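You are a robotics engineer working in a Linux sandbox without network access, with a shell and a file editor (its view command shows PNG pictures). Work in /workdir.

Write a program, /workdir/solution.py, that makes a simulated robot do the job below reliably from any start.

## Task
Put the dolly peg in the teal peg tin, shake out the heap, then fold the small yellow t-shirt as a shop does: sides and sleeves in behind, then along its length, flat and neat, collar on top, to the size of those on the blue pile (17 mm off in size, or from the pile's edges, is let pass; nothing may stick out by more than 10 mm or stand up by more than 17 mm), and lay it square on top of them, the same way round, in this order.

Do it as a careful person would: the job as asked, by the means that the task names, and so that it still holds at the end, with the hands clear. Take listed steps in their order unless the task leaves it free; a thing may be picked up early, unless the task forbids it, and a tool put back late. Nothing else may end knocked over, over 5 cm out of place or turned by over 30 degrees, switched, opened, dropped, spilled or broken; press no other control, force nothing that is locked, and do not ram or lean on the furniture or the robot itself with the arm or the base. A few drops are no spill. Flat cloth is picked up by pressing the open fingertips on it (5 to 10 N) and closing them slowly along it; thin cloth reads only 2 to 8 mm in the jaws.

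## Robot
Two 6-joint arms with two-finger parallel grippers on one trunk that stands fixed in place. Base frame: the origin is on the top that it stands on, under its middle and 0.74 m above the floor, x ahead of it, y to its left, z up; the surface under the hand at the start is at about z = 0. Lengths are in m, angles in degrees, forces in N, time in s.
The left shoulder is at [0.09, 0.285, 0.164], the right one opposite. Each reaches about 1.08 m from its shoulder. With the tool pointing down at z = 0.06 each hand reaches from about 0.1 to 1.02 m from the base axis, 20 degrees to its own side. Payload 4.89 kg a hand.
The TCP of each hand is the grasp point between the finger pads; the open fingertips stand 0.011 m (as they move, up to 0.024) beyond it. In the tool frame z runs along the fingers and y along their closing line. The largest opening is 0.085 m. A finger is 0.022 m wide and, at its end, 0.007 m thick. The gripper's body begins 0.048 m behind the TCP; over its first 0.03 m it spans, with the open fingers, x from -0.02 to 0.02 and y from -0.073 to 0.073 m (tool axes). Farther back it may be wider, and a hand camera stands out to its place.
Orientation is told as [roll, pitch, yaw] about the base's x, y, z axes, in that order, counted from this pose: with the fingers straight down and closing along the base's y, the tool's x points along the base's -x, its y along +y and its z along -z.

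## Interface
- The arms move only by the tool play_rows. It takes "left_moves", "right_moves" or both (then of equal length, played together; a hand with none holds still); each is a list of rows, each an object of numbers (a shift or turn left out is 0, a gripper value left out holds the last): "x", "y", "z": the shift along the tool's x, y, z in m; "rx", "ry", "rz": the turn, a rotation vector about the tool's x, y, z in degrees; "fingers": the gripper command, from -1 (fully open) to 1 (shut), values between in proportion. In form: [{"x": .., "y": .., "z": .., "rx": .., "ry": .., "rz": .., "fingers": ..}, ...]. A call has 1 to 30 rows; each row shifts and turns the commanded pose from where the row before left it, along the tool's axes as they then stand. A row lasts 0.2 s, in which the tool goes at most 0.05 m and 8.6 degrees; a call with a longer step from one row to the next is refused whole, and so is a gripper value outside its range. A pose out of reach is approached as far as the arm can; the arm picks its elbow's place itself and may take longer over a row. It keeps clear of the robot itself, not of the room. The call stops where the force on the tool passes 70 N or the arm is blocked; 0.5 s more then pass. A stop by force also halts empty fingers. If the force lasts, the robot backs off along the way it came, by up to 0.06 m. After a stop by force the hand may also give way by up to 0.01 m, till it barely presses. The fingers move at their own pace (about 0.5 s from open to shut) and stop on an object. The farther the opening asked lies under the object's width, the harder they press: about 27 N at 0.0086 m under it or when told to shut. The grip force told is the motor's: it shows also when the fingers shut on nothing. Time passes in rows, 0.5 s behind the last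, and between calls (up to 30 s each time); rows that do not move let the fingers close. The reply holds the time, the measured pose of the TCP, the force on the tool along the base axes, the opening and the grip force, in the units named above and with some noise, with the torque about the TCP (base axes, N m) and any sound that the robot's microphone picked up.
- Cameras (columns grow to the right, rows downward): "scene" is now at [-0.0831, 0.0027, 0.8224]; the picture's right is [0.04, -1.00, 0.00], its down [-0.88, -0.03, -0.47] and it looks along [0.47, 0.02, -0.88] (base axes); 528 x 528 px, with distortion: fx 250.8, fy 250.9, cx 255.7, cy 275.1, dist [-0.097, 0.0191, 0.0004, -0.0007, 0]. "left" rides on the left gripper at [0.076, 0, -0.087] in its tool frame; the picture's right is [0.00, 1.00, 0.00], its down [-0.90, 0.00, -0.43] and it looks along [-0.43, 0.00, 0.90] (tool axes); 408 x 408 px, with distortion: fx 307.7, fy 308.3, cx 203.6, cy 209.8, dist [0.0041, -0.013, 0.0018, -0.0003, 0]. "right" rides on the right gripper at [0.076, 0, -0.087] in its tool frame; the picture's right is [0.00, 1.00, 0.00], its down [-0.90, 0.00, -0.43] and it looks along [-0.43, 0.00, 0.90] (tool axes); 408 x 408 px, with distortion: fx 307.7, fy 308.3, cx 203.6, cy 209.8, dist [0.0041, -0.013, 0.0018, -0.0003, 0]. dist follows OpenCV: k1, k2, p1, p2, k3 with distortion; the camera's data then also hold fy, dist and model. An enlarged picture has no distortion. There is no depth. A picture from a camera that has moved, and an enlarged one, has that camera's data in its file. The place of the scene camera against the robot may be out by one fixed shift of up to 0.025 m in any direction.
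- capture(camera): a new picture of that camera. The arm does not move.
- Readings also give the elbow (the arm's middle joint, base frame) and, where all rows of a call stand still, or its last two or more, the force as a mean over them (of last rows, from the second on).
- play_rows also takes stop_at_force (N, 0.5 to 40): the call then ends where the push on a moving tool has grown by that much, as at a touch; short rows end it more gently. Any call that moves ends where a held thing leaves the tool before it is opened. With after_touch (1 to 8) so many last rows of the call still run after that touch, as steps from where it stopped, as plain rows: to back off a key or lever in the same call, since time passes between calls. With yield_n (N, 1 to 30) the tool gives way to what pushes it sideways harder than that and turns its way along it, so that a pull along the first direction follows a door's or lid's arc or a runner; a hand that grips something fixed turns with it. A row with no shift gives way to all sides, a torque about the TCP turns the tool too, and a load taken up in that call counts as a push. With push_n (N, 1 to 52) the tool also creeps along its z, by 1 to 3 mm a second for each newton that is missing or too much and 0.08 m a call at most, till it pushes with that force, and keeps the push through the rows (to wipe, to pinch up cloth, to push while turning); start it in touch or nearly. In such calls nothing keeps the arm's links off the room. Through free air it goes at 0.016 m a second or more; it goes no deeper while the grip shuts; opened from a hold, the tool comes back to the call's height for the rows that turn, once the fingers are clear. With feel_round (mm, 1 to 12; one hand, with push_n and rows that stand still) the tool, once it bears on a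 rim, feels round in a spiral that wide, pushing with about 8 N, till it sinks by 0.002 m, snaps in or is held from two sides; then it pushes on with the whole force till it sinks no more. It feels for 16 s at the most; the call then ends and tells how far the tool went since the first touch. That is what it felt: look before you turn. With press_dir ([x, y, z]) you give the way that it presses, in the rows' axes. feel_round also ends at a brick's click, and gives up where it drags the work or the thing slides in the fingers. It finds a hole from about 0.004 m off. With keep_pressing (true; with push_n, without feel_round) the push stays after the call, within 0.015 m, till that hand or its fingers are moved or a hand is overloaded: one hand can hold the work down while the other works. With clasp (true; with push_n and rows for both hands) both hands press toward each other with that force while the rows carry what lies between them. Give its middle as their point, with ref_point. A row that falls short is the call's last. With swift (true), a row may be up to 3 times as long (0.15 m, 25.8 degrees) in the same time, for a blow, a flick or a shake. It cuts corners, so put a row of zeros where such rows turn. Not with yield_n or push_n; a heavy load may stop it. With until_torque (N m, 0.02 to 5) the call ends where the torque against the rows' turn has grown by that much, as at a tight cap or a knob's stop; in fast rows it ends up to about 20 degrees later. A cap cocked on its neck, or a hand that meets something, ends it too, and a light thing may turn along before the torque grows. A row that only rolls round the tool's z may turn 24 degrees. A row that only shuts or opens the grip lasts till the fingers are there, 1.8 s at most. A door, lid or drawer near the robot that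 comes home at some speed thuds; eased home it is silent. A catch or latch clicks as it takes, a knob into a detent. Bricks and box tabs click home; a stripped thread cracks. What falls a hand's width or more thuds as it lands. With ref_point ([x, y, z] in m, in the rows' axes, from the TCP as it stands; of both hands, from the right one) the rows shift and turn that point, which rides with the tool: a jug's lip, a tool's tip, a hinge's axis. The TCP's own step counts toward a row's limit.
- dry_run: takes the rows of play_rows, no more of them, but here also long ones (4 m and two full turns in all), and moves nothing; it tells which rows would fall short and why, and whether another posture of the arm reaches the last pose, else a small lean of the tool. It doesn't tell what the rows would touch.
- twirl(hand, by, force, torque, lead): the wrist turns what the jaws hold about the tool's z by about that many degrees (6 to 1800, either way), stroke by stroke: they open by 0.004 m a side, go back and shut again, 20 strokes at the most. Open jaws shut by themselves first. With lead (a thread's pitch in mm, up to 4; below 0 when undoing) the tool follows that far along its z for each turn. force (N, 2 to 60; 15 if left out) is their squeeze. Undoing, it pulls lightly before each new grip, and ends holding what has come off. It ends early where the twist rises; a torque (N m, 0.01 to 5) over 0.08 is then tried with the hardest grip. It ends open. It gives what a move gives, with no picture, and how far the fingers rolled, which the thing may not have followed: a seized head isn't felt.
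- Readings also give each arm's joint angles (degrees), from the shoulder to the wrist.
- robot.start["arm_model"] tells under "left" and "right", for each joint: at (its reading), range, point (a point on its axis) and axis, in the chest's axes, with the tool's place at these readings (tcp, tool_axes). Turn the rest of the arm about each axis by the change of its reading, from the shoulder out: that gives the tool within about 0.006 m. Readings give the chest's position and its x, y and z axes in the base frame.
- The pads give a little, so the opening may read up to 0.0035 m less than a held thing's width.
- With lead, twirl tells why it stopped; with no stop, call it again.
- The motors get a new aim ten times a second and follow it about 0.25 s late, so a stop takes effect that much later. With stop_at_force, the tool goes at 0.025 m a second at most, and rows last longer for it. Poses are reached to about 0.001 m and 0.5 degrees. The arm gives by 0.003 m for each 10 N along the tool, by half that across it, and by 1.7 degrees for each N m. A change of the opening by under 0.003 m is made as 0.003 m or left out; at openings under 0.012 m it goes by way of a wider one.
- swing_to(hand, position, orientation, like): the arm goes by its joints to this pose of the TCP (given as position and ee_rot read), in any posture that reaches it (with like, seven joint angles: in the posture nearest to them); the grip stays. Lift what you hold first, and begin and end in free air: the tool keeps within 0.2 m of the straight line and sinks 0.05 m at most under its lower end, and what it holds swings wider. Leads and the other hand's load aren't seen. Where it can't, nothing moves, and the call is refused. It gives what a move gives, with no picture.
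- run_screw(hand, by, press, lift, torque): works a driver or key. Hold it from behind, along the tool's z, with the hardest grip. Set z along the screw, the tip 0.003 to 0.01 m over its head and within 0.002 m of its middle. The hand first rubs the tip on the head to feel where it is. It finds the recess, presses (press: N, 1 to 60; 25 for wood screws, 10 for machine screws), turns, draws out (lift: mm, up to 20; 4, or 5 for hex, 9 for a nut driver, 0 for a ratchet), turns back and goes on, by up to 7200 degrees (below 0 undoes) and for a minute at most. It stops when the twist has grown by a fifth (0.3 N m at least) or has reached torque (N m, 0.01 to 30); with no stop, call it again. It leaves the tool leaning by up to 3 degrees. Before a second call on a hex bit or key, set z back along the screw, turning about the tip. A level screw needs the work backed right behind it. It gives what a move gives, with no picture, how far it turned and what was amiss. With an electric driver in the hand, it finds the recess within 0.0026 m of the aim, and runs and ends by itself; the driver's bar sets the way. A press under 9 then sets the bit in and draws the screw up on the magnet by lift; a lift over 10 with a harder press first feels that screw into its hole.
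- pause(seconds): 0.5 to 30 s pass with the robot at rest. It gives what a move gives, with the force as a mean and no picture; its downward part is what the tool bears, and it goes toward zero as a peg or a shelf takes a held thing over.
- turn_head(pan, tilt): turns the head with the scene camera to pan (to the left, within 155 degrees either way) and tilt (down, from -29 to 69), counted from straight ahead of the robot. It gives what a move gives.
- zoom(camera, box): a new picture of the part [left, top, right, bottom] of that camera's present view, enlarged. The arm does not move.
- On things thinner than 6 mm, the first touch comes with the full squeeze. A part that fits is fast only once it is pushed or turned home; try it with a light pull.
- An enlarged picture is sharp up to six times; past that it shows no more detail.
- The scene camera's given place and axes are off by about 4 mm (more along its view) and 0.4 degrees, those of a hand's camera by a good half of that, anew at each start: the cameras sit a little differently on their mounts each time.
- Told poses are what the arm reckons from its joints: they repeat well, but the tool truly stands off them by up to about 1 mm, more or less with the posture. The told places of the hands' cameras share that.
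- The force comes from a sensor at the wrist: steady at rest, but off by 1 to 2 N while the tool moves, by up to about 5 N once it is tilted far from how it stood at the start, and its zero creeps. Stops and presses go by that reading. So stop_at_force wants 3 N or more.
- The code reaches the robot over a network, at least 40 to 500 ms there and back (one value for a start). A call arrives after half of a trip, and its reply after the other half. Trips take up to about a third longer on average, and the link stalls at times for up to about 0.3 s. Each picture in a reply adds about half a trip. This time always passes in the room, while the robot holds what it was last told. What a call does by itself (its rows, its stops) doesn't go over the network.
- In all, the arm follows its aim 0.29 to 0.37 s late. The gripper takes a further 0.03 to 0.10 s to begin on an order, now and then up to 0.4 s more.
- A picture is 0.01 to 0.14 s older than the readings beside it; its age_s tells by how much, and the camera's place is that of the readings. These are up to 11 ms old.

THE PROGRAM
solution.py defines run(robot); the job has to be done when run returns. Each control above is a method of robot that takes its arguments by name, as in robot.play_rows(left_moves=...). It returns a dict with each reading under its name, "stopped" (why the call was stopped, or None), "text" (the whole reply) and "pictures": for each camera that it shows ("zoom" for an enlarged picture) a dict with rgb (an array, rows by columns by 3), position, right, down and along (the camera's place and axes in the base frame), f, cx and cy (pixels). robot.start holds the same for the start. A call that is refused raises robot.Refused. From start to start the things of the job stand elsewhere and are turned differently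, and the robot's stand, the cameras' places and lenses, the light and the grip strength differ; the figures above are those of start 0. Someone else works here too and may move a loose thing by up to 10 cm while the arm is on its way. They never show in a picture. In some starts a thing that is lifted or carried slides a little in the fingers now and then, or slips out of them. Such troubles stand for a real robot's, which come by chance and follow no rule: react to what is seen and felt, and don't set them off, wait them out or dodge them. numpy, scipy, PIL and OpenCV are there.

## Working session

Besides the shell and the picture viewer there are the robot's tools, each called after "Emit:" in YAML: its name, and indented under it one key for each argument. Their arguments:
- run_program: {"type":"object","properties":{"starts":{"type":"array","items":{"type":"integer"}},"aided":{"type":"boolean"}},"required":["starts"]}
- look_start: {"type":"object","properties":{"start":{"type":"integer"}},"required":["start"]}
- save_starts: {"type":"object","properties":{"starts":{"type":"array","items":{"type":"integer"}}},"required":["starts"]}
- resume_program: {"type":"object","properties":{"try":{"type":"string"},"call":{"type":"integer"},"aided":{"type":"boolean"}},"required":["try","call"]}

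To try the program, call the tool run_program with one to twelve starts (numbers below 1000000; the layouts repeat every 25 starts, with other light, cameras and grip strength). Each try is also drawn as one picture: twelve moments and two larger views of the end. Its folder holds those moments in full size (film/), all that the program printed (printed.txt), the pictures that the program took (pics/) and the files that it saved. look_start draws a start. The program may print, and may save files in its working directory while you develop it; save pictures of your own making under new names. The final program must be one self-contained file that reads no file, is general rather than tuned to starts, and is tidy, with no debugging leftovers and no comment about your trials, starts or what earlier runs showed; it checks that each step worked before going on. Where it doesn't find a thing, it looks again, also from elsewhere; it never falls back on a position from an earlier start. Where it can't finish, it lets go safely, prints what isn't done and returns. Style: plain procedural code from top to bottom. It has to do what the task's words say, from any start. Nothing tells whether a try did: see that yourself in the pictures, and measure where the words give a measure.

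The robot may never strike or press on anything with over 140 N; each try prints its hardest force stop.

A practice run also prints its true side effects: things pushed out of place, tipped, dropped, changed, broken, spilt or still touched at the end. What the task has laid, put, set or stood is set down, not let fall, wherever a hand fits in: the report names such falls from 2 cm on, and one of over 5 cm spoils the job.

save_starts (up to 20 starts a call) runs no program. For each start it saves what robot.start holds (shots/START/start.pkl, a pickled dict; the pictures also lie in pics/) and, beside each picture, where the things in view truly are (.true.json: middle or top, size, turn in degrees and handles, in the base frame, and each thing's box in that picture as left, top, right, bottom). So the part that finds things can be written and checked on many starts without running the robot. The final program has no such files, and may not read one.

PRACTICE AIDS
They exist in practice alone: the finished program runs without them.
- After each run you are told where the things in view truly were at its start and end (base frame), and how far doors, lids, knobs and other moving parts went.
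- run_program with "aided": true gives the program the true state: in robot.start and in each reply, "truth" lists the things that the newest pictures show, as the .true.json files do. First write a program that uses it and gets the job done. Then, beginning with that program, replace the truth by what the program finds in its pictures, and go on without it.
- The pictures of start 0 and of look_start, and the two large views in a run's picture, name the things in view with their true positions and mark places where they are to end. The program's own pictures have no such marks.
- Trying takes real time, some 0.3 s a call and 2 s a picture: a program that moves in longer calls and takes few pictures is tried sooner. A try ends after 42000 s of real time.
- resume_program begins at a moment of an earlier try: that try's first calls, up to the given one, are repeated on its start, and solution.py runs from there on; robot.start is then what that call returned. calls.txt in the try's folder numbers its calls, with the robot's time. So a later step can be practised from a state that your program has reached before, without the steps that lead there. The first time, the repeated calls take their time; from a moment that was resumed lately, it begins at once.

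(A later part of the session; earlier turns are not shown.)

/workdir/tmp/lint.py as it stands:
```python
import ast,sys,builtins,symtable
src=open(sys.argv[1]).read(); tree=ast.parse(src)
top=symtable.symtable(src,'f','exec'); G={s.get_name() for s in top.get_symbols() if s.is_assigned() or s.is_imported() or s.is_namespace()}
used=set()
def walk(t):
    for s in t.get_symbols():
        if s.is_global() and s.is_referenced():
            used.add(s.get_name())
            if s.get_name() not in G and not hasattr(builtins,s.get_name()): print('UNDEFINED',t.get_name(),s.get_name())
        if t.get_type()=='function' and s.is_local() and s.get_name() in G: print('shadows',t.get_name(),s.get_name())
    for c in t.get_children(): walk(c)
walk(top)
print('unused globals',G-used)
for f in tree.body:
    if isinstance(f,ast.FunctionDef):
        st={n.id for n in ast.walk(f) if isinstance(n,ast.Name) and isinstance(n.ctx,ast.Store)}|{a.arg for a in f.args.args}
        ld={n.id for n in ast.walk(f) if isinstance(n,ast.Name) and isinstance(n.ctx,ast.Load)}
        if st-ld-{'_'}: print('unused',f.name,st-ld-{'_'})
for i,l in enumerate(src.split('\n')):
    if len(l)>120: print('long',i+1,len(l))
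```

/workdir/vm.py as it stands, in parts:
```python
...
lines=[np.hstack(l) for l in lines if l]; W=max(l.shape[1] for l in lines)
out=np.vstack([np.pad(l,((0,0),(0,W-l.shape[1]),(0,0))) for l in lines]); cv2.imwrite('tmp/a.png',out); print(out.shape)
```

View /workdir/runs/054_start117/film.png

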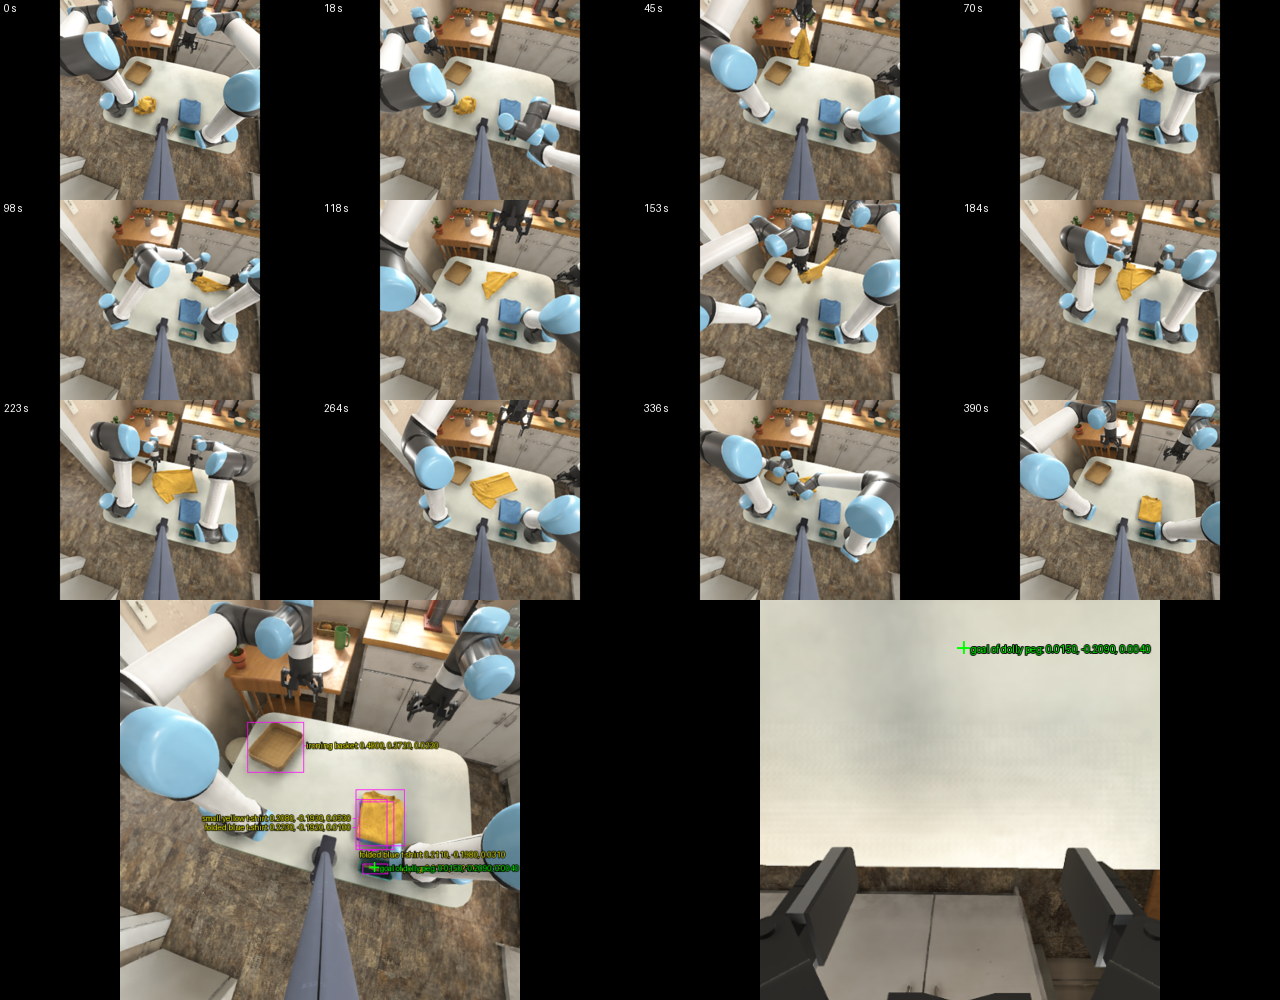

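```bash
cd /workdir && python3 - <<'EOF'
import cv2,numpy as np
ims=[]
for n in range(112,124):
    im=cv2.imread('runs/054_start%d/film.png'%n)[600:1000,120:520]
    c=im.astype(int); y=((c[...,2]>120)&(c[...,0]<0.5*c[...,1])&(c[...,1]>0.68*c[...,2])&(c[...,1]<0.95*c[...,2])).astype(np.uint8)
    y[:150]=0
    d=cv2.distanceTransform(cv2.morphologyEx(y,cv2.MORPH_CLOSE,np.ones((3,3))),cv2.DIST_L2,3); r,k=np.unravel_index(d.argmax(),d.shape)
    t=cv2.resize(im[r-45:r+65,k-55:k+55],(385,385),interpolation=cv2.INTER_CUBIC); cv2.putText(t,str(n),(5,22),0,0.8,(0,0,255),2); ims.append(t)
cv2.imwrite('tmp/a.png',np.vstack([np.hstack(ims[k:k+4]) for k in (0,4,8)]))
T={112:((.222,-.195,-89),(.207,-.192),(.316,-.193)),113:((.222,-.178,-90),(.213,-.173),(.316,-.181)),114:((.221,-.18,-82),(.207,-.176),(.317,-.168)),115:((.222,-.232,-89),(.213,-.227),(.32,-.237)),116:((.22,-.189,-89),(.208,-.191),(.324,-.199)),117:((.211,-.198,-86),(.208,-.193),(.331,-.186)),118:((.224,-.247,-86),(.219,-.247),(.331,-.233)),119:((.223,-.245,-91),(.214,-.246),(.313,-.251)),120:((.225,-.197,-89),(.213,-.194),(.327,-.202)),121:((.216,-.201,-90),(.206,-.198),(.317,-.206)),122:((.225,-.244,-82),(.219,-.237),(.331,-.237)),123:((.214,-.208,-92),(.206,-.198),(.316,-.201))}
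for n,(p,m,t) in T.items():
    a=np.radians(p[2]+90); R=np.array([[np.cos(a),np.sin(a)],[-np.sin(a),np.cos(a)]])
    print(n,'middle',(R@(np.array(m)-p[:2])*1000).round(),'top edge',(R@(np.array(t)-p[:2])*1000).round())
EOF
for n in 118 122 123; do echo $n; head -62 runs/054_start$n/calls.txt | awk '{printf "%s:%s ",$2,substr($4,1,4)}'; echo; done
```

```text
112 middle [-15.   3.] top edge [94.  0.]
113 middle [-9.  5.] top edge [94. -3.]
114 middle [-13.   6.] top edge [97. -1.]
115 middle [-9.  5.] top edge [98. -7.]
116 middle [-12.  -2.] top edge [104. -12.]
117 middle [-3.  5.] top edge [121.   4.]
118 middle [-5.  0.] top edge [108.   7.]
119 middle [-9. -1.] top edge [90. -4.]
120 middle [-12.   3.] top edge [102.  -7.]
121 middle [-10.   3.] top edge [101.  -5.]
122 middle [-5.  8.] top edge [106.  -8.]
123 middle [-8. 10.] top edge [102.  11.]
118
3.4:play 3.7:capt 4.4:dry_ 4.7:dry_ 5.0:dry_ 7.3:play 7.7:capt 9.1:play 12.1:play 13.4:play 16.0:play 16.3:capt 17.1:dry_ 17.4:dry_ 19.5:play 19.8:capt 21.3:play 24.0:play 25.4:play 30.3:play 30.6:capt 31.9:play 35.6:play 38.1:play 41.8:play 42.1:capt 45.7:play 46.0:capt 48.9:play 50.3:play 56.2:play 59.7:play 62.2:play 66.4:play 70.3:play 70.6:capt 76.4:play 76.7:capt 83.1:play 86.6:play 87.7:play 94.5:play 98.3:play 98.6:capt 99.3:dry_ 103.1:play 106.8:play 107.9:play 112.1:play 114.7:play 119.4:play 121.5:play 126.6:play 126.9:capt 131.7:play 135.0:play 136.1:play 142.9:play 146.7:play 147.0:capt 147.7:dry_ 151.5:play 
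122
3.4:play 3.6:capt 4.4:dry_ 4.6:dry_ 4.9:dry_ 5.1:dry_ 5.5:dry_ 5.7:dry_ 6.0:dry_ 6.3:dry_ 6.6:dry_ 6.8:dry_ 7.1:dry_ 7.4:dry_ 7.6:dry_ 7.9:dry_ 8.2:dry_ 8.4:dry_ 8.6:dry_ 8.9:dry_ 9.2:dry_ 9.4:dry_ 9.7:dry_ 10.0:dry_ 10.2:dry_ 10.5:dry_ 10.7:dry_ 11.0:dry_ 11.2:dry_ 11.5:dry_ 11.8:dry_ 12.0:dry_ 12.3:dry_ 12.7:dry_ 12.9:dry_ 15.2:play 15.5:capt 16.9:play 19.9:play 21.2:play 26.4:play 26.7:capt 27.9:play 31.3:play 33.6:play 37.4:play 37.7:capt 41.2:play 41.5:capt 44.4:play 45.7:play 51.5:play 55.0:play 57.5:play 61.7:play 65.6:play 65.9:capt 71.7:play 71.9:capt 78.2:play 81.9:play 83.0:play 
123
3.2:play 3.4:capt 4.0:dry_ 4.3:dry_ 6.6:play 6.8:capt 8.2:play 10.9:play 12.2:play 14.6:play 14.8:capt 15.4:dry_ 15.7:dry_ 20.9:play 21.1:capt 22.6:play 25.2:play 26.4:play 30.7:play 30.9:capt 32.2:play 35.5:play 38.0:play 41.2:play 41.4:capt 44.9:play 45.1:capt 48.0:play 49.2:play 55.0:play 58.5:play 61.0:play 65.2:play 69.0:play 69.3:capt 75.0:play 75.2:capt 81.5:play 85.3:play 86.4:play 93.2:play 96.9:play 97.1:capt 97.8:dry_ 101.7:play 105.6:play 106.7:play 110.7:play 113.7:play 118.2:play 120.2:play 125.2:play 125.5:capt 130.1:play 133.7:play 134.8:play 141.6:play 145.2:play 145.5:capt 146.1:dry_ 149.7:play 154.2:play 
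```

View /workdir/tmp/a.png

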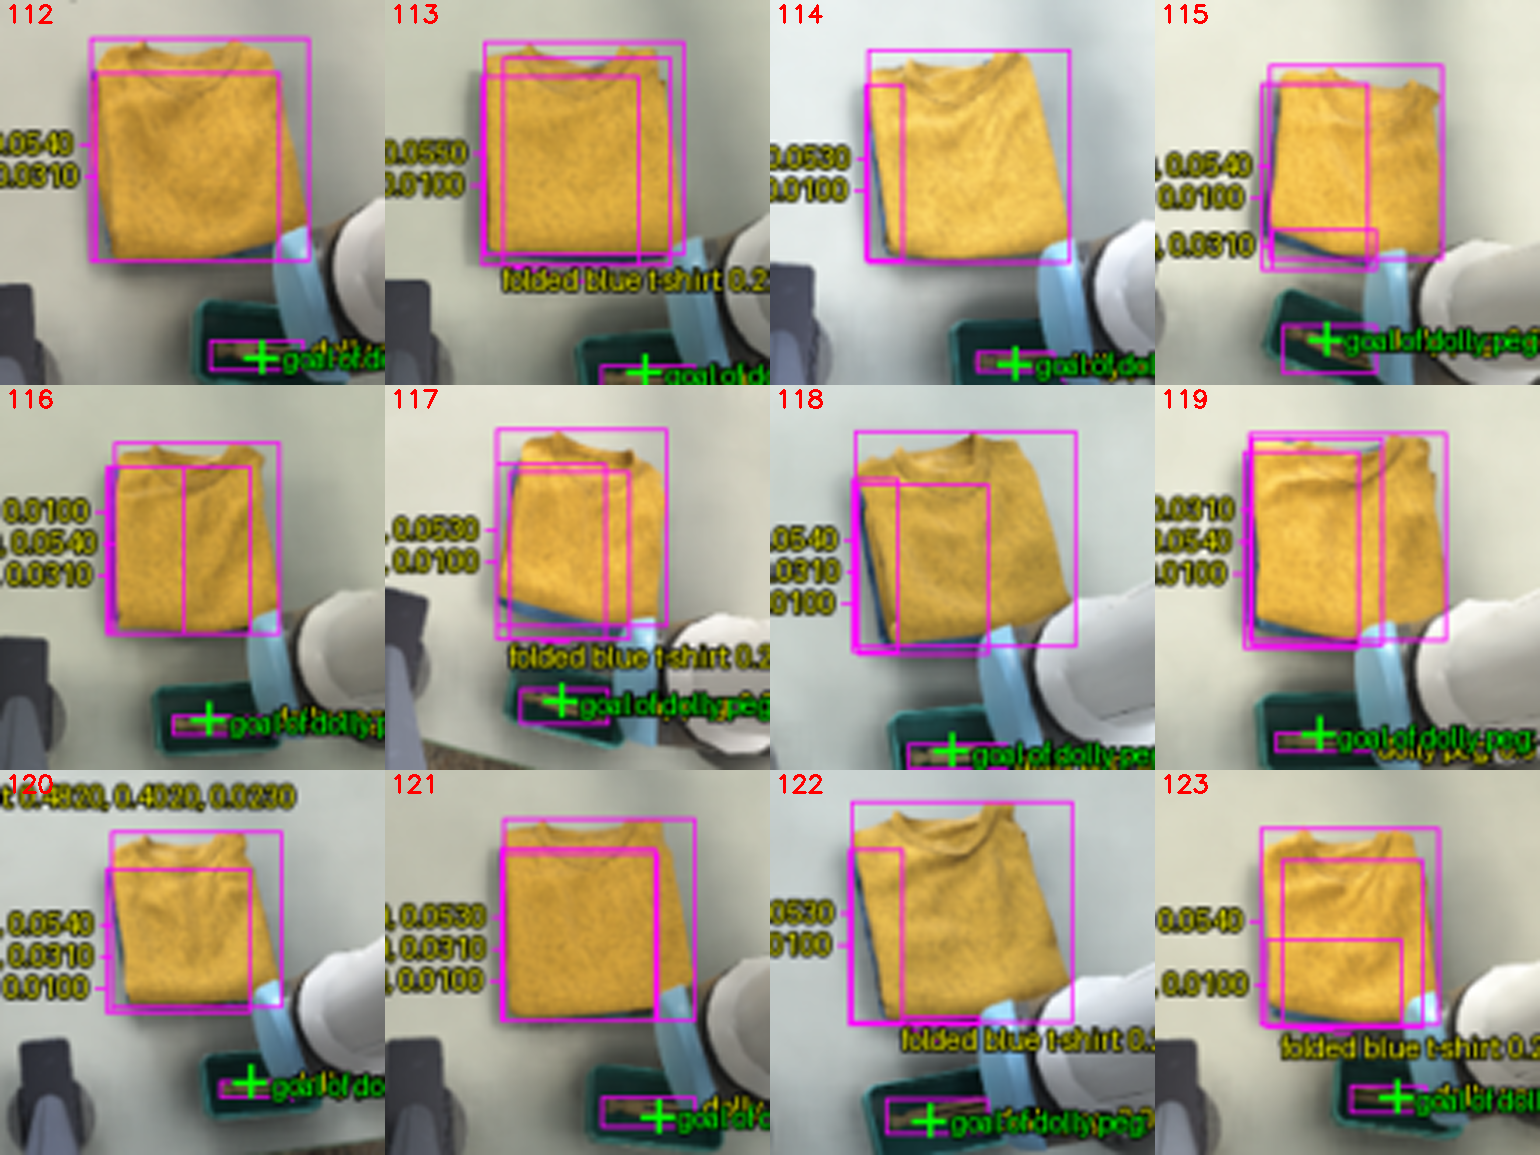

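```bash
cd /workdir && cmp solution.py final.py && python3 tmp/lint.py solution.py
```

```text
unused globals {'run'}
```

Emit:
run_program:
  starts: [124,125,126,127,128,129,130,131,132,133,134,135]
  aided: false

```text
start 124: the program ran to its end; ended at 346 s after 147 calls; force stops 0; side effects: none; picture: runs/055_start124/film.png
truly, at the start (base frame, m): dolly peg middle [0.013, -0.09, 0.008], turned -20.0 degrees; tin top [0.007, -0.255, 0.004], turned -79.0 degrees; small yellow t-shirt middle [0.165, 0.209, 0.033], its own corners (two of the hem, then the upper outer ends) [[0.097, 0.209, 0.001], [0.156, 0.211, 0.001], [0.199, 0.11, 0.001], [0.11, 0.287, 0.001]], the middle of its top edge [0.254, 0.203, 0.008], 19% lying open; ironing basket middle [0.429, 0.415, 0.023], turned -7.0 degrees
truly, at the end (base frame, m): dolly peg middle [0.005, -0.257, 0.012], turned 101.0 degrees; tin top [0.007, -0.255, 0.004], turned -79.0 degrees; small yellow t-shirt middle [0.209, -0.201, 0.053], its own corners (two of the hem, then the upper outer ends) [[0.297, -0.18, 0.049], [0.293, -0.249, 0.052], [0.23, -0.165, 0.05], [0.245, -0.241, 0.058]], the middle of its top edge [0.32, -0.21, 0.043], 27% lying open; ironing basket middle [0.429, 0.415, 0.023], turned -7.0 degrees; folded blue t-shirt middle [0.225, -0.205, 0.031], turned -92.0 degrees; folded blue t-shirt middle [0.235, -0.204, 0.01], turned -95.0 degrees
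Done. The peg is in its tin and the shirt on the pile: it is +3 mm off in width and +1 mm in length, its edges lie -6 to +6 mm outside the pile's and it stands up by 6 mm.

start 125: the program ran to its end; ended at 327 s after 230 calls; force stops 0; side effects: none; picture: runs/055_start125/film.png
truly, at the start (base frame, m): dolly peg middle [0.024, -0.074, 0.008], turned 3.0 degrees; tin top [0.031, -0.22, 0.004], turned -91.0 degrees; small yellow t-shirt middle [0.165, 0.209, 0.033], its own corners (two of the hem, then the upper outer ends) [[0.097, 0.209, 0.001], [0.156, 0.211, 0.001], [0.199, 0.11, 0.001], [0.11, 0.287, 0.001]], the middle of its top edge [0.254, 0.203, 0.008], 19% lying open; ironing basket middle [0.435, 0.408, 0.023], turned -1.0 degrees
truly, at the end (base frame, m): dolly peg middle [0.028, -0.224, 0.012], turned 89.0 degrees; tin top [0.031, -0.22, 0.004], turned -91.0 degrees; small yellow t-shirt middle [0.196, -0.183, 0.054], its own corners (two of the hem, then the upper outer ends) [[0.284, -0.153, 0.048], [0.28, -0.244, 0.052], [0.225, -0.172, 0.046], [0.241, -0.24, 0.063]], the middle of its top edge [0.303, -0.179, 0.044], 27% lying open; ironing basket middle [0.435, 0.408, 0.023], turned -1.0 degrees; folded blue t-shirt middle [0.211, -0.188, 0.031], turned -87.0 degrees; folded blue t-shirt middle [0.222, -0.183, 0.01], turned -90.0 degrees
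Done. The peg is in its tin and the shirt on the pile: it is +7 mm off in width and -6 mm in length, its edges lie -11 to +9 mm outside the pile's and it stands up by 7 mm.

start 126: the program ran to its end; ended at 410 s after 181 calls; force stops 0; side effects: none; picture: runs/055_start126/film.png
truly, at the start (base frame, m): dolly peg middle [0.028, -0.093, 0.008], turned 12.0 degrees; tin top [0.023, -0.232, 0.004], turned -80.0 degrees; small yellow t-shirt middle [0.165, 0.209, 0.033], its own corners (two of the hem, then the upper outer ends) [[0.097, 0.209, 0.001], [0.156, 0.211, 0.001], [0.199, 0.11, 0.001], [0.11, 0.287, 0.001]], the middle of its top edge [0.254, 0.203, 0.008], 19% lying open; ironing basket middle [0.509, 0.389, 0.023], turned -11.0 degrees; folded blue t-shirt middle [0.224, -0.223, 0.031], turned -83.0 degrees; folded blue t-shirt middle [0.236, -0.214, 0.01], turned -86.0 degrees
truly, at the end (base frame, m): dolly peg middle [0.02, -0.239, 0.012], turned 100.0 degrees; tin top [0.023, -0.232, 0.004], turned -80.0 degrees; small yellow t-shirt middle [0.215, -0.221, 0.053], its own corners (two of the hem, then the upper outer ends) [[0.302, -0.189, 0.051], [0.29, -0.256, 0.05], [0.228, -0.182, 0.051], [0.263, -0.263, 0.057]], the middle of its top edge [0.33, -0.214, 0.044], 27% lying open; ironing basket middle [0.509, 0.389, 0.023], turned -11.0 degrees; folded blue t-shirt middle [0.224, -0.223, 0.031], turned -83.0 degrees; folded blue t-shirt middle [0.236, -0.214, 0.01], turned -86.0 degrees
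Folding the shirt: the first side does not lie flat.
Done. The peg is in its tin and the shirt on the pile: it is -4 mm off in width and -6 mm in length, its edges lie -4 to -1 mm outside the pile's and it stands up by 7 mm.

start 127: the program ran to its end; ended at 374 s after 152 calls; force stops 0; side effects: none; picture: runs/055_start127/film.png
truly, at the start (base frame, m): dolly peg middle [0.031, -0.093, 0.008], turned -26.0 degrees; tin top [0.007, -0.216, 0.004], turned -88.0 degrees; small yellow t-shirt middle [0.155, 0.191, 0.033], its own corners (two of the hem, then the upper outer ends) [[0.223, 0.191, 0.001], [0.164, 0.189, 0.001], [0.121, 0.29, 0.001], [0.21, 0.113, 0.001]], the middle of its top edge [0.066, 0.197, 0.008], 19% lying open; ironing basket middle [0.484, 0.385, 0.023], turned -13.0 degrees; folded blue t-shirt middle [0.216, -0.197, 0.031], turned -93.0 degrees; folded blue t-shirt middle [0.226, -0.196, 0.01], turned -95.0 degrees
truly, at the end (base frame, m): dolly peg middle [0.003, -0.215, 0.012], turned 91.0 degrees; tin top [0.007, -0.216, 0.004], turned -88.0 degrees; small yellow t-shirt middle [0.216, -0.196, 0.054], its own corners (two of the hem, then the upper outer ends) [[0.307, -0.167, 0.051], [0.289, -0.224, 0.051], [0.254, -0.151, 0.063], [0.241, -0.232, 0.055]], the middle of its top edge [0.322, -0.202, 0.044], 26% lying open; ironing basket middle [0.484, 0.385, 0.023], turned -13.0 degrees; folded blue t-shirt middle [0.216, -0.197, 0.031], turned -93.0 degrees; folded blue t-shirt middle [0.226, -0.196, 0.01], turned -95.0 degrees
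Done. The peg is in its tin and the shirt on the pile: it is -1 mm off in width and -7 mm in length, its edges lie -13 to +5 mm outside the pile's and it stands up by 7 mm.

start 128: the program ran to its end; ended at 330 s after 120 calls; force stops 0; side effects: none; picture: runs/055_start128/film.png
truly, at the start (base frame, m): dolly peg middle [0.027, -0.102, 0.008], turned 1.0 degrees; tin top [0.022, -0.228, 0.004], turned -83.0 degrees; small yellow t-shirt middle [0.155, 0.191, 0.033], its own corners (two of the hem, then the upper outer ends) [[0.223, 0.191, 0.001], [0.164, 0.189, 0.001], [0.121, 0.29, 0.001], [0.21, 0.113, 0.001]], the middle of its top edge [0.066, 0.197, 0.008], 19% lying open; ironing basket middle [0.466, 0.421, 0.023], turned 1.0 degrees; folded blue t-shirt middle [0.222, -0.214, 0.031], turned -92.0 degrees; folded blue t-shirt middle [0.232, -0.212, 0.01], turned -94.0 degrees
truly, at the end (base frame, m): dolly peg middle [0.02, -0.232, 0.012], turned 97.0 degrees; tin top [0.022, -0.228, 0.004], turned -83.0 degrees; small yellow t-shirt middle [0.209, -0.213, 0.055], its own corners (two of the hem, then the upper outer ends) [[0.289, -0.17, 0.049], [0.292, -0.235, 0.046], [0.236, -0.166, 0.055], [0.255, -0.249, 0.055]], the middle of its top edge [0.322, -0.217, 0.045], 27% lying open; ironing basket middle [0.466, 0.421, 0.023], turned 1.0 degrees; folded blue t-shirt middle [0.222, -0.214, 0.031], turned -92.0 degrees; folded blue t-shirt middle [0.232, -0.212, 0.01], turned -94.0 degrees
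Done. The peg is in its tin and the shirt on the pile: it is -6 mm off in width and -5 mm in length, its edges lie -7 to +1 mm outside the pile's and it stands up by 8 mm.

start 129: the simulator could not run this start; take another

start 130: the program ran to its end; ended at 827 s after 339 calls; force stops 0; side effects: none; picture: runs/055_start130/film.png
truly, at the start (base frame, m): dolly peg middle [0.01, -0.095, 0.008], turned -20.0 degrees; tin top [0.003, -0.218, 0.004], turned -98.0 degrees; small yellow t-shirt middle [0.165, 0.209, 0.033], its own corners (two of the hem, then the upper outer ends) [[0.097, 0.209, 0.001], [0.156, 0.211, 0.001], [0.199, 0.11, 0.001], [0.11, 0.287, 0.001]], the middle of its top edge [0.254, 0.203, 0.008], 19% lying open; ironing basket middle [0.537, 0.415, 0.023], turned 10.0 degrees
truly, at the end (base frame, m): dolly peg middle [-0.001, -0.219, 0.012], turned 82.0 degrees; tin top [0.003, -0.218, 0.004], turned -98.0 degrees; small yellow t-shirt middle [0.213, -0.23, 0.054], its own corners (two of the hem, then the upper outer ends) [[0.297, -0.216, 0.059], [0.292, -0.26, 0.053], [0.234, -0.189, 0.053], [0.254, -0.276, 0.06]], the middle of its top edge [0.324, -0.229, 0.044], 26% lying open; ironing basket middle [0.537, 0.415, 0.023], turned 10.0 degrees; folded blue t-shirt middle [0.225, -0.229, 0.031], turned -88.0 degrees; folded blue t-shirt middle [0.235, -0.225, 0.01], turned -91.0 degrees
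Folding the shirt: it is -1 mm off in width and -19 mm in length, its edges lie -11 to +5 mm outside the pile's and it stands up by 10 mm.
Done. The peg is in its tin and the shirt on the pile: it is -3 mm off in width and -10 mm in length, its edges lie -8 to +1 mm outside the pile's and it stands up by 7 mm.

start 131: the program ran to its end; ended at 318 s after 139 calls; force stops 0; side effects: none; picture: runs/055_start131/film.png
truly, at the start (base frame, m): dolly peg middle [0.034, -0.078, 0.008], turned -6.0 degrees; tin top [0.005, -0.207, 0.004], turned -97.0 degrees; small yellow t-shirt middle [0.155, 0.191, 0.033], its own corners (two of the hem, then the upper outer ends) [[0.223, 0.191, 0.001], [0.164, 0.189, 0.001], [0.121, 0.29, 0.001], [0.21, 0.113, 0.001]], the middle of its top edge [0.066, 0.197, 0.008], 19% lying open; ironing basket middle [0.491, 0.396, 0.023], turned -5.0 degrees
truly, at the end (base frame, m): dolly peg middle [0.005, -0.214, 0.012], turned 83.0 degrees; tin top [0.005, -0.207, 0.004], turned -97.0 degrees; small yellow t-shirt middle [0.212, -0.198, 0.053], its own corners (two of the hem, then the upper outer ends) [[0.289, -0.16, 0.054], [0.298, -0.216, 0.056], [0.249, -0.148, 0.059], [0.25, -0.237, 0.052]], the middle of its top edge [0.322, -0.201, 0.043], 28% lying open; ironing basket middle [0.491, 0.396, 0.023], turned -5.0 degrees; folded blue t-shirt middle [0.221, -0.206, 0.031], turned -89.0 degrees; folded blue t-shirt middle [0.231, -0.202, 0.01], turned -91.0 degrees
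Done. The peg is in its tin and the shirt on the pile: it is -9 mm off in width and -7 mm in length, its edges lie -10 to +2 mm outside the pile's and it stands up by 6 mm.

start 132: the program ran to its end; ended at 486 s after 178 calls; force stops 0; side effects: none; picture: runs/055_start132/film.png
truly, at the start (base frame, m): dolly peg middle [0.014, -0.091, 0.008], turned -9.0 degrees; tin top [0.021, -0.218, 0.004], turned -89.0 degrees; small yellow t-shirt middle [0.155, 0.191, 0.033], its own corners (two of the hem, then the upper outer ends) [[0.223, 0.191, 0.001], [0.164, 0.189, 0.001], [0.121, 0.29, 0.001], [0.21, 0.113, 0.001]], the middle of its top edge [0.066, 0.197, 0.008], 19% lying open; ironing basket middle [0.51, 0.43, 0.023], turned -4.0 degrees
truly, at the end (base frame, m): dolly peg middle [0.023, -0.226, 0.012], turned 91.0 degrees; tin top [0.021, -0.218, 0.004], turned -89.0 degrees; small yellow t-shirt middle [0.218, -0.207, 0.054], its own corners (two of the hem, then the upper outer ends) [[0.297, -0.189, 0.056], [0.298, -0.25, 0.055], [0.24, -0.171, 0.052], [0.261, -0.25, 0.06]], the middle of its top edge [0.323, -0.203, 0.047], 27% lying open; ironing basket middle [0.51, 0.43, 0.023], turned -4.0 degrees; folded blue t-shirt middle [0.222, -0.212, 0.031], turned -86.0 degrees; folded blue t-shirt middle [0.234, -0.205, 0.01], turned -88.0 degrees
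Done. The peg is in its tin and the shirt on the pile: it is -1 mm off in width and -7 mm in length, its edges lie -7 to +3 mm outside the pile's and it stands up by 6 mm.

start 133: the simulator could not run this start; take another

start 134: the program ran to its end; ended at 366 s after 161 calls; force stops 0; side effects: none; picture: runs/055_start134/film.png
truly, at the start (base frame, m): dolly peg middle [0.018, -0.101, 0.008], turned -33.0 degrees; tin top [0.006, -0.23, 0.004], turned -81.0 degrees; small yellow t-shirt middle [0.165, 0.209, 0.033], its own corners (two of the hem, then the upper outer ends) [[0.097, 0.209, 0.001], [0.156, 0.211, 0.001], [0.199, 0.11, 0.001], [0.11, 0.287, 0.001]], the middle of its top edge [0.254, 0.203, 0.008], 19% lying open; ironing basket middle [0.475, 0.408, 0.023], turned -9.0 degrees; folded blue t-shirt middle [0.222, -0.18, 0.031], turned -86.0 degrees
truly, at the end (base frame, m): dolly peg middle [0.005, -0.235, 0.012], turned 98.0 degrees; tin top [0.006, -0.23, 0.004], turned -81.0 degrees; small yellow t-shirt middle [0.206, -0.181, 0.053], its own corners (two of the hem, then the upper outer ends) [[0.293, -0.137, 0.052], [0.297, -0.206, 0.051], [0.23, -0.125, 0.056], [0.246, -0.218, 0.052]], the middle of its top edge [0.319, -0.172, 0.043], 27% lying open; ironing basket middle [0.475, 0.408, 0.023], turned -9.0 degrees; folded blue t-shirt middle [0.222, -0.18, 0.031], turned -86.0 degrees; folded blue t-shirt middle [0.234, -0.174, 0.01], turned -89.0 degrees
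Done. The peg is in its tin and the shirt on the pile: it is +1 mm off in width and -2 mm in length, its edges lie -7 to +5 mm outside the pile's and it stands up by 7 mm.

start 135: the program ran to its end; ended at 379 s after 148 calls; force stops 0; side effects: none; picture: runs/055_start135/film.png
truly, at the start (base frame, m): dolly peg middle [0.035, -0.089, 0.008], turned -26.0 degrees; tin top [0.027, -0.243, 0.004], turned -89.0 degrees; small yellow t-shirt middle [0.155, 0.191, 0.033], its own corners (two of the hem, then the upper outer ends) [[0.223, 0.191, 0.001], [0.164, 0.189, 0.001], [0.121, 0.29, 0.001], [0.21, 0.113, 0.001]], the middle of its top edge [0.066, 0.197, 0.008], 19% lying open; ironing basket middle [0.488, 0.42, 0.023], turned 2.0 degrees; folded blue t-shirt middle [0.219, -0.235, 0.031], turned -88.0 degrees
truly, at the end (base frame, m): dolly peg middle [0.023, -0.243, 0.012], turned 91.0 degrees; tin top [0.027, -0.243, 0.004], turned -89.0 degrees; small yellow t-shirt middle [0.216, -0.233, 0.055], its own corners (two of the hem, then the upper outer ends) [[0.297, -0.181, 0.05], [0.294, -0.25, 0.058], [0.251, -0.185, 0.056], [0.267, -0.264, 0.055]], the middle of its top edge [0.318, -0.233, 0.043], 26% lying open; ironing basket middle [0.488, 0.42, 0.023], turned 2.0 degrees; folded blue t-shirt middle [0.219, -0.235, 0.031], turned -88.0 degrees; folded blue t-shirt middle [0.229, -0.231, 0.01], turned -91.0 degrees
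Done. The peg is in its tin and the shirt on the pile: it is +1 mm off in width and -9 mm in length, its edges lie -9 to +3 mm outside the pile's and it stands up by 7 mm.
```

```bash
cd /workdir; ls -d runs/055_*; ls -la runs/055_start129 runs/055_start133 2>&1 | head -20; cat tmp/last.py; python3 tmp/last.py 055 460
```

```text
runs/055_start124
runs/055_start125
runs/055_start126
runs/055_start127
runs/055_start128
runs/055_start129
runs/055_start130
runs/055_start131
runs/055_start132
runs/055_start133
runs/055_start134
runs/055_start135
runs/055_start129:
total 92
drwxr-xr-x   4 agent agent  4096 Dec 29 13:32 .
drwxr-xr-x 302 agent agent 12288 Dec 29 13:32 ..
drwxr-xr-x   2 agent agent  4096 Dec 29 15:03 .link
drwxr-xr-x   2 agent agent  4096 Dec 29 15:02 pics
-rw-r--r--   1 agent agent     0 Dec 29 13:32 printed.txt
-rw-r--r--   1 agent agent 67939 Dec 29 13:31 solution.py

runs/055_start133:
total 92
drwxr-xr-x   4 agent agent  4096 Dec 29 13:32 .
drwxr-xr-x 302 agent agent 12288 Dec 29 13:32 ..
drwxr-xr-x   2 agent agent  4096 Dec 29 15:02 .link
drwxr-xr-x   2 agent agent  4096 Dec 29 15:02 pics
-rw-r--r--   1 agent agent     0 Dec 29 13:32 printed.txt
-rw-r--r--   1 agent agent 67939 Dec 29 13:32 solution.py
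"""montage of the last top zoom of each try (the first of the stereo pair)"""
import sys,glob,cv2,os,numpy as np
num=lambda d:int(d.split('start')[-1].split('_')[0])
run=sys.argv[1]; size=int(sys.argv[2]); sel=sys.argv[3].split(',') if len(sys.argv)>3 else None
ims=[]
for d in sorted(glob.glob(f'runs/{run}_*'),key=num):
    if sel and str(num(d)) not in sel: continue
    f=sorted(glob.glob(d+'/pics/*_zoom.png'),key=lambda f:int(os.path.basename(f).split('_')[0]))
    im=cv2.resize(cv2.imread(f[-2]),(size,size),interpolation=cv2.INTER_AREA); cv2.putText(im,str(num(d)),(5,22),0,0.8,(0,0,255),2); ims.append(im)
n=1600//size
while len(ims)%n: ims.append(ims[0]*0)
cv2.imwrite('tmp/a.png',np.vstack([np.hstack(ims[i:i+n]) for i in range(0,len(ims),n)]))Traceback (most recent call last):
  File "/workdir/tmp/last.py", line 9, in <module>
    im=cv2.resize(cv2.imread(f[-2]),(size,size),interpolation=cv2.INTER_AREA); cv2.putText(im,str(num(d)),(5,22),0,0.8,(0,0,255),2); ims.append(im)
                             ~^^^^
IndexError: list index out of range
```

View /workdir/tmp/a.png

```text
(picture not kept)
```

```bash
cd /workdir && python3 tmp/last.py 055 400 124,125,126,127,128,130,131,132,134,135 && cp tmp/a.png tmp/end055.png; for n in 129 133; do ls -l --time-style=+%H:%M runs/055_start$n/pics/*.png | awk '{print $6, $7}' | sed 's#runs/.*/##' | tail -6 | tr '\n' ';'; echo; done
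```

```text
00:00 063_left.png;00:00 071_left.png;00:00 084_left.png;00:00 092_left.png;00:00 104_left.png;00:00 105_zoom.png;
00:00 103_left.png;00:00 104_zoom.png;00:00 115_left.png;00:00 116_zoom.png;00:00 126_left.png;00:00 127_zoom.png;
```

View /workdir/tmp/end055.png

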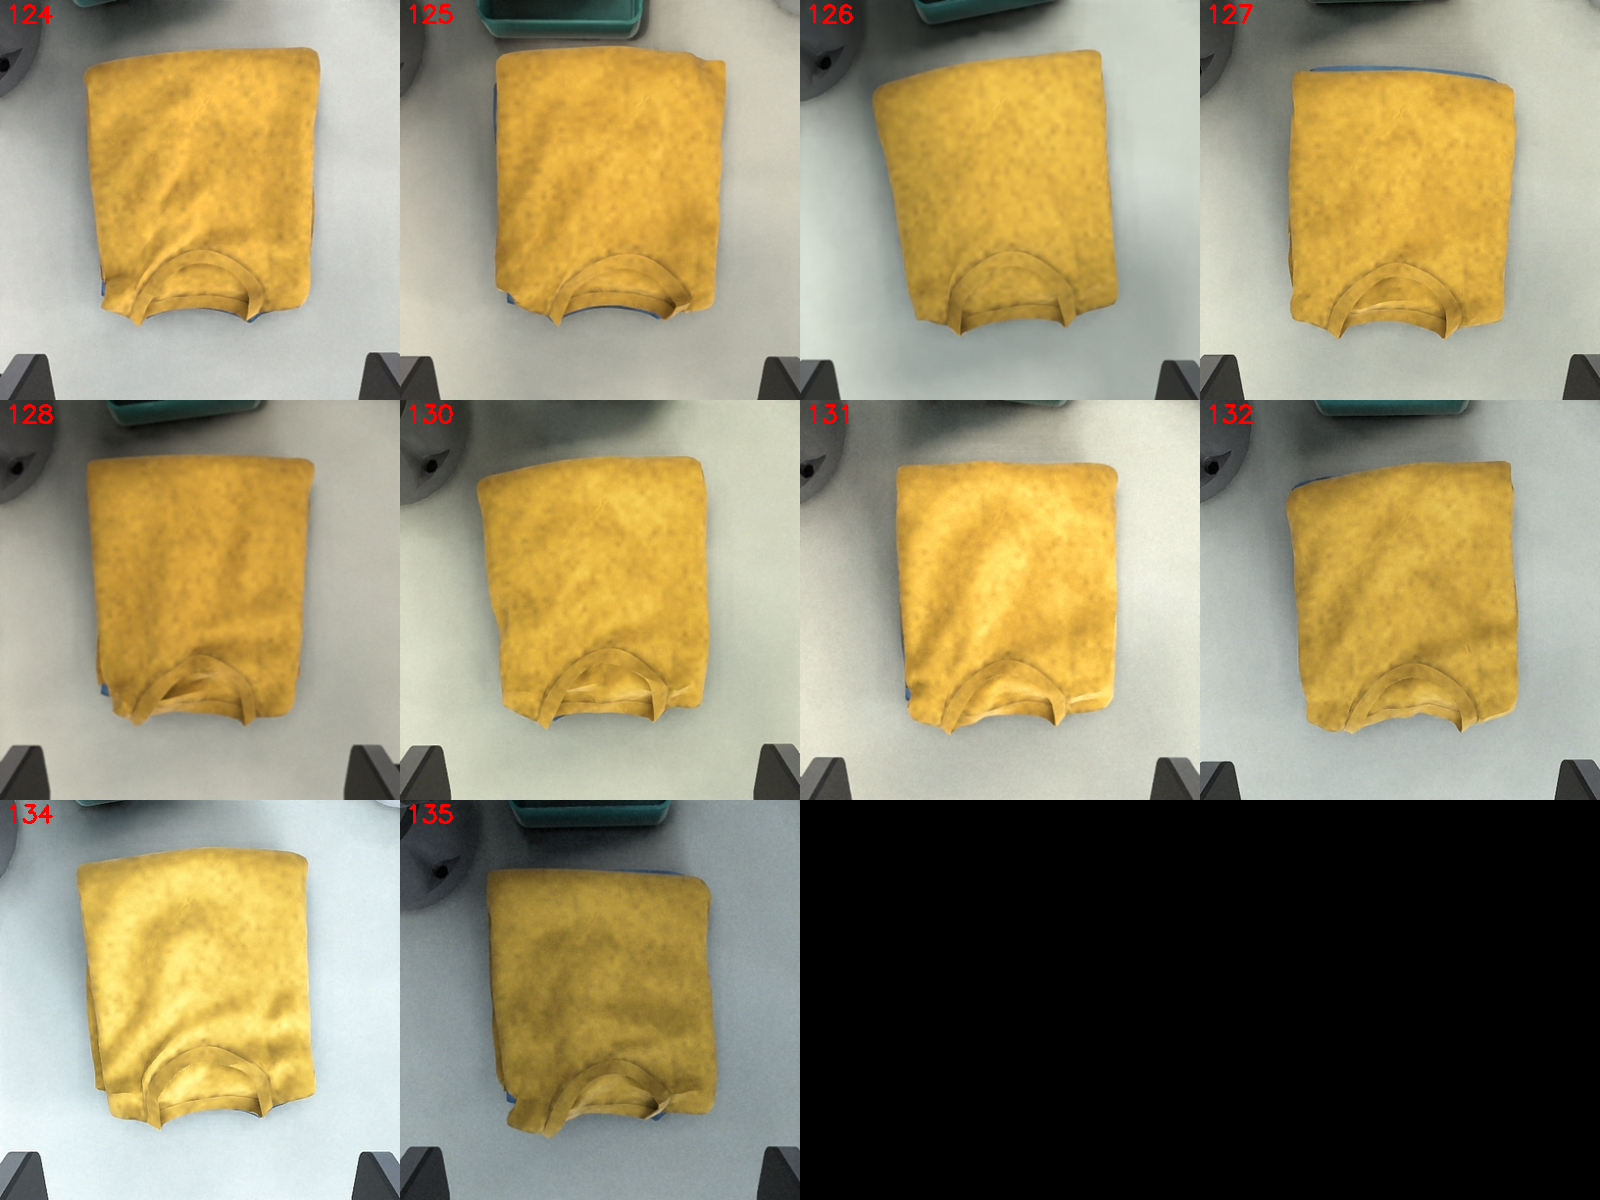

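```bash
cd /workdir && python3 - <<'EOF'
import cv2,glob,numpy as np,os
rows=[]
for n in (129,133):
    fs=sorted(glob.glob('runs/055_start%d/pics/*.png'%n))[-4:]
    ims=[]
    for f in fs:
        im=cv2.resize(cv2.imread(f),(380,380)); cv2.putText(im,'%d %s'%(n,os.path.basename(f)[:-4]),(5,22),0,0.7,(0,0,255),2); ims.append(im)
    rows.append(np.hstack(ims))
cv2.imwrite('tmp/cut055.png',np.vstack(rows))
EOF
cmp solution.py runs/055_start124/solution.py && cmp solution.py runs/054_start112/solution.py && echo "solution.py is the tested file"; grep -nE "open\(|truth|pickle|json|imread|imwrite|import " solution.py | grep -v "lay_open("; grep -niE "#.*(start [0-9]|run [0-9]|trial|debug|todo)" solution.py; python3 tmp/lint.py solution.py
```

```text
solution.py is the tested file
14:import itertools
16:import cv2
17:import numpy as np
18:from scipy import ndimage, spatial
19:from scipy.spatial.transform import Rotation
unused globals {'run'}
```

View /workdir/tmp/cut055.png

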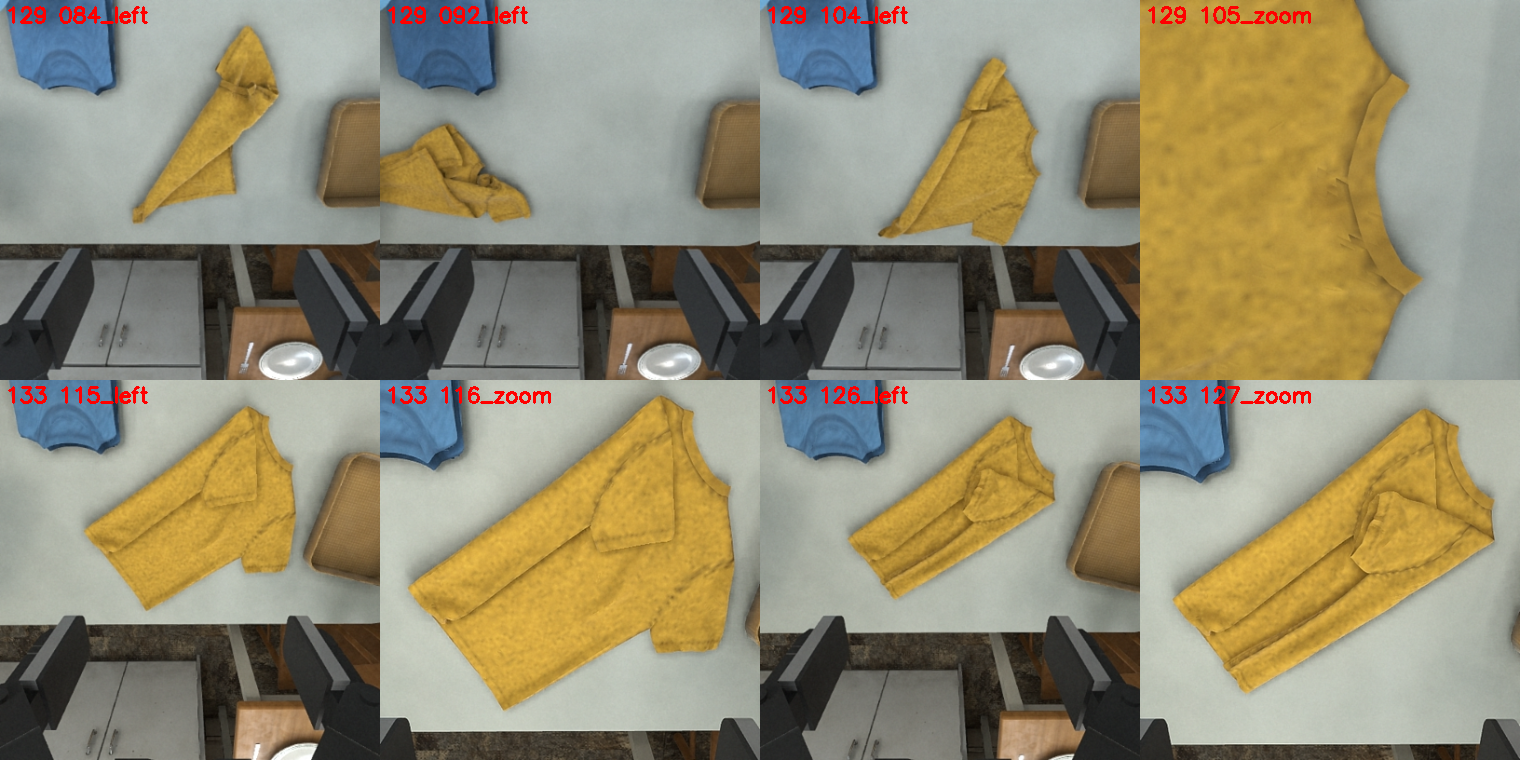

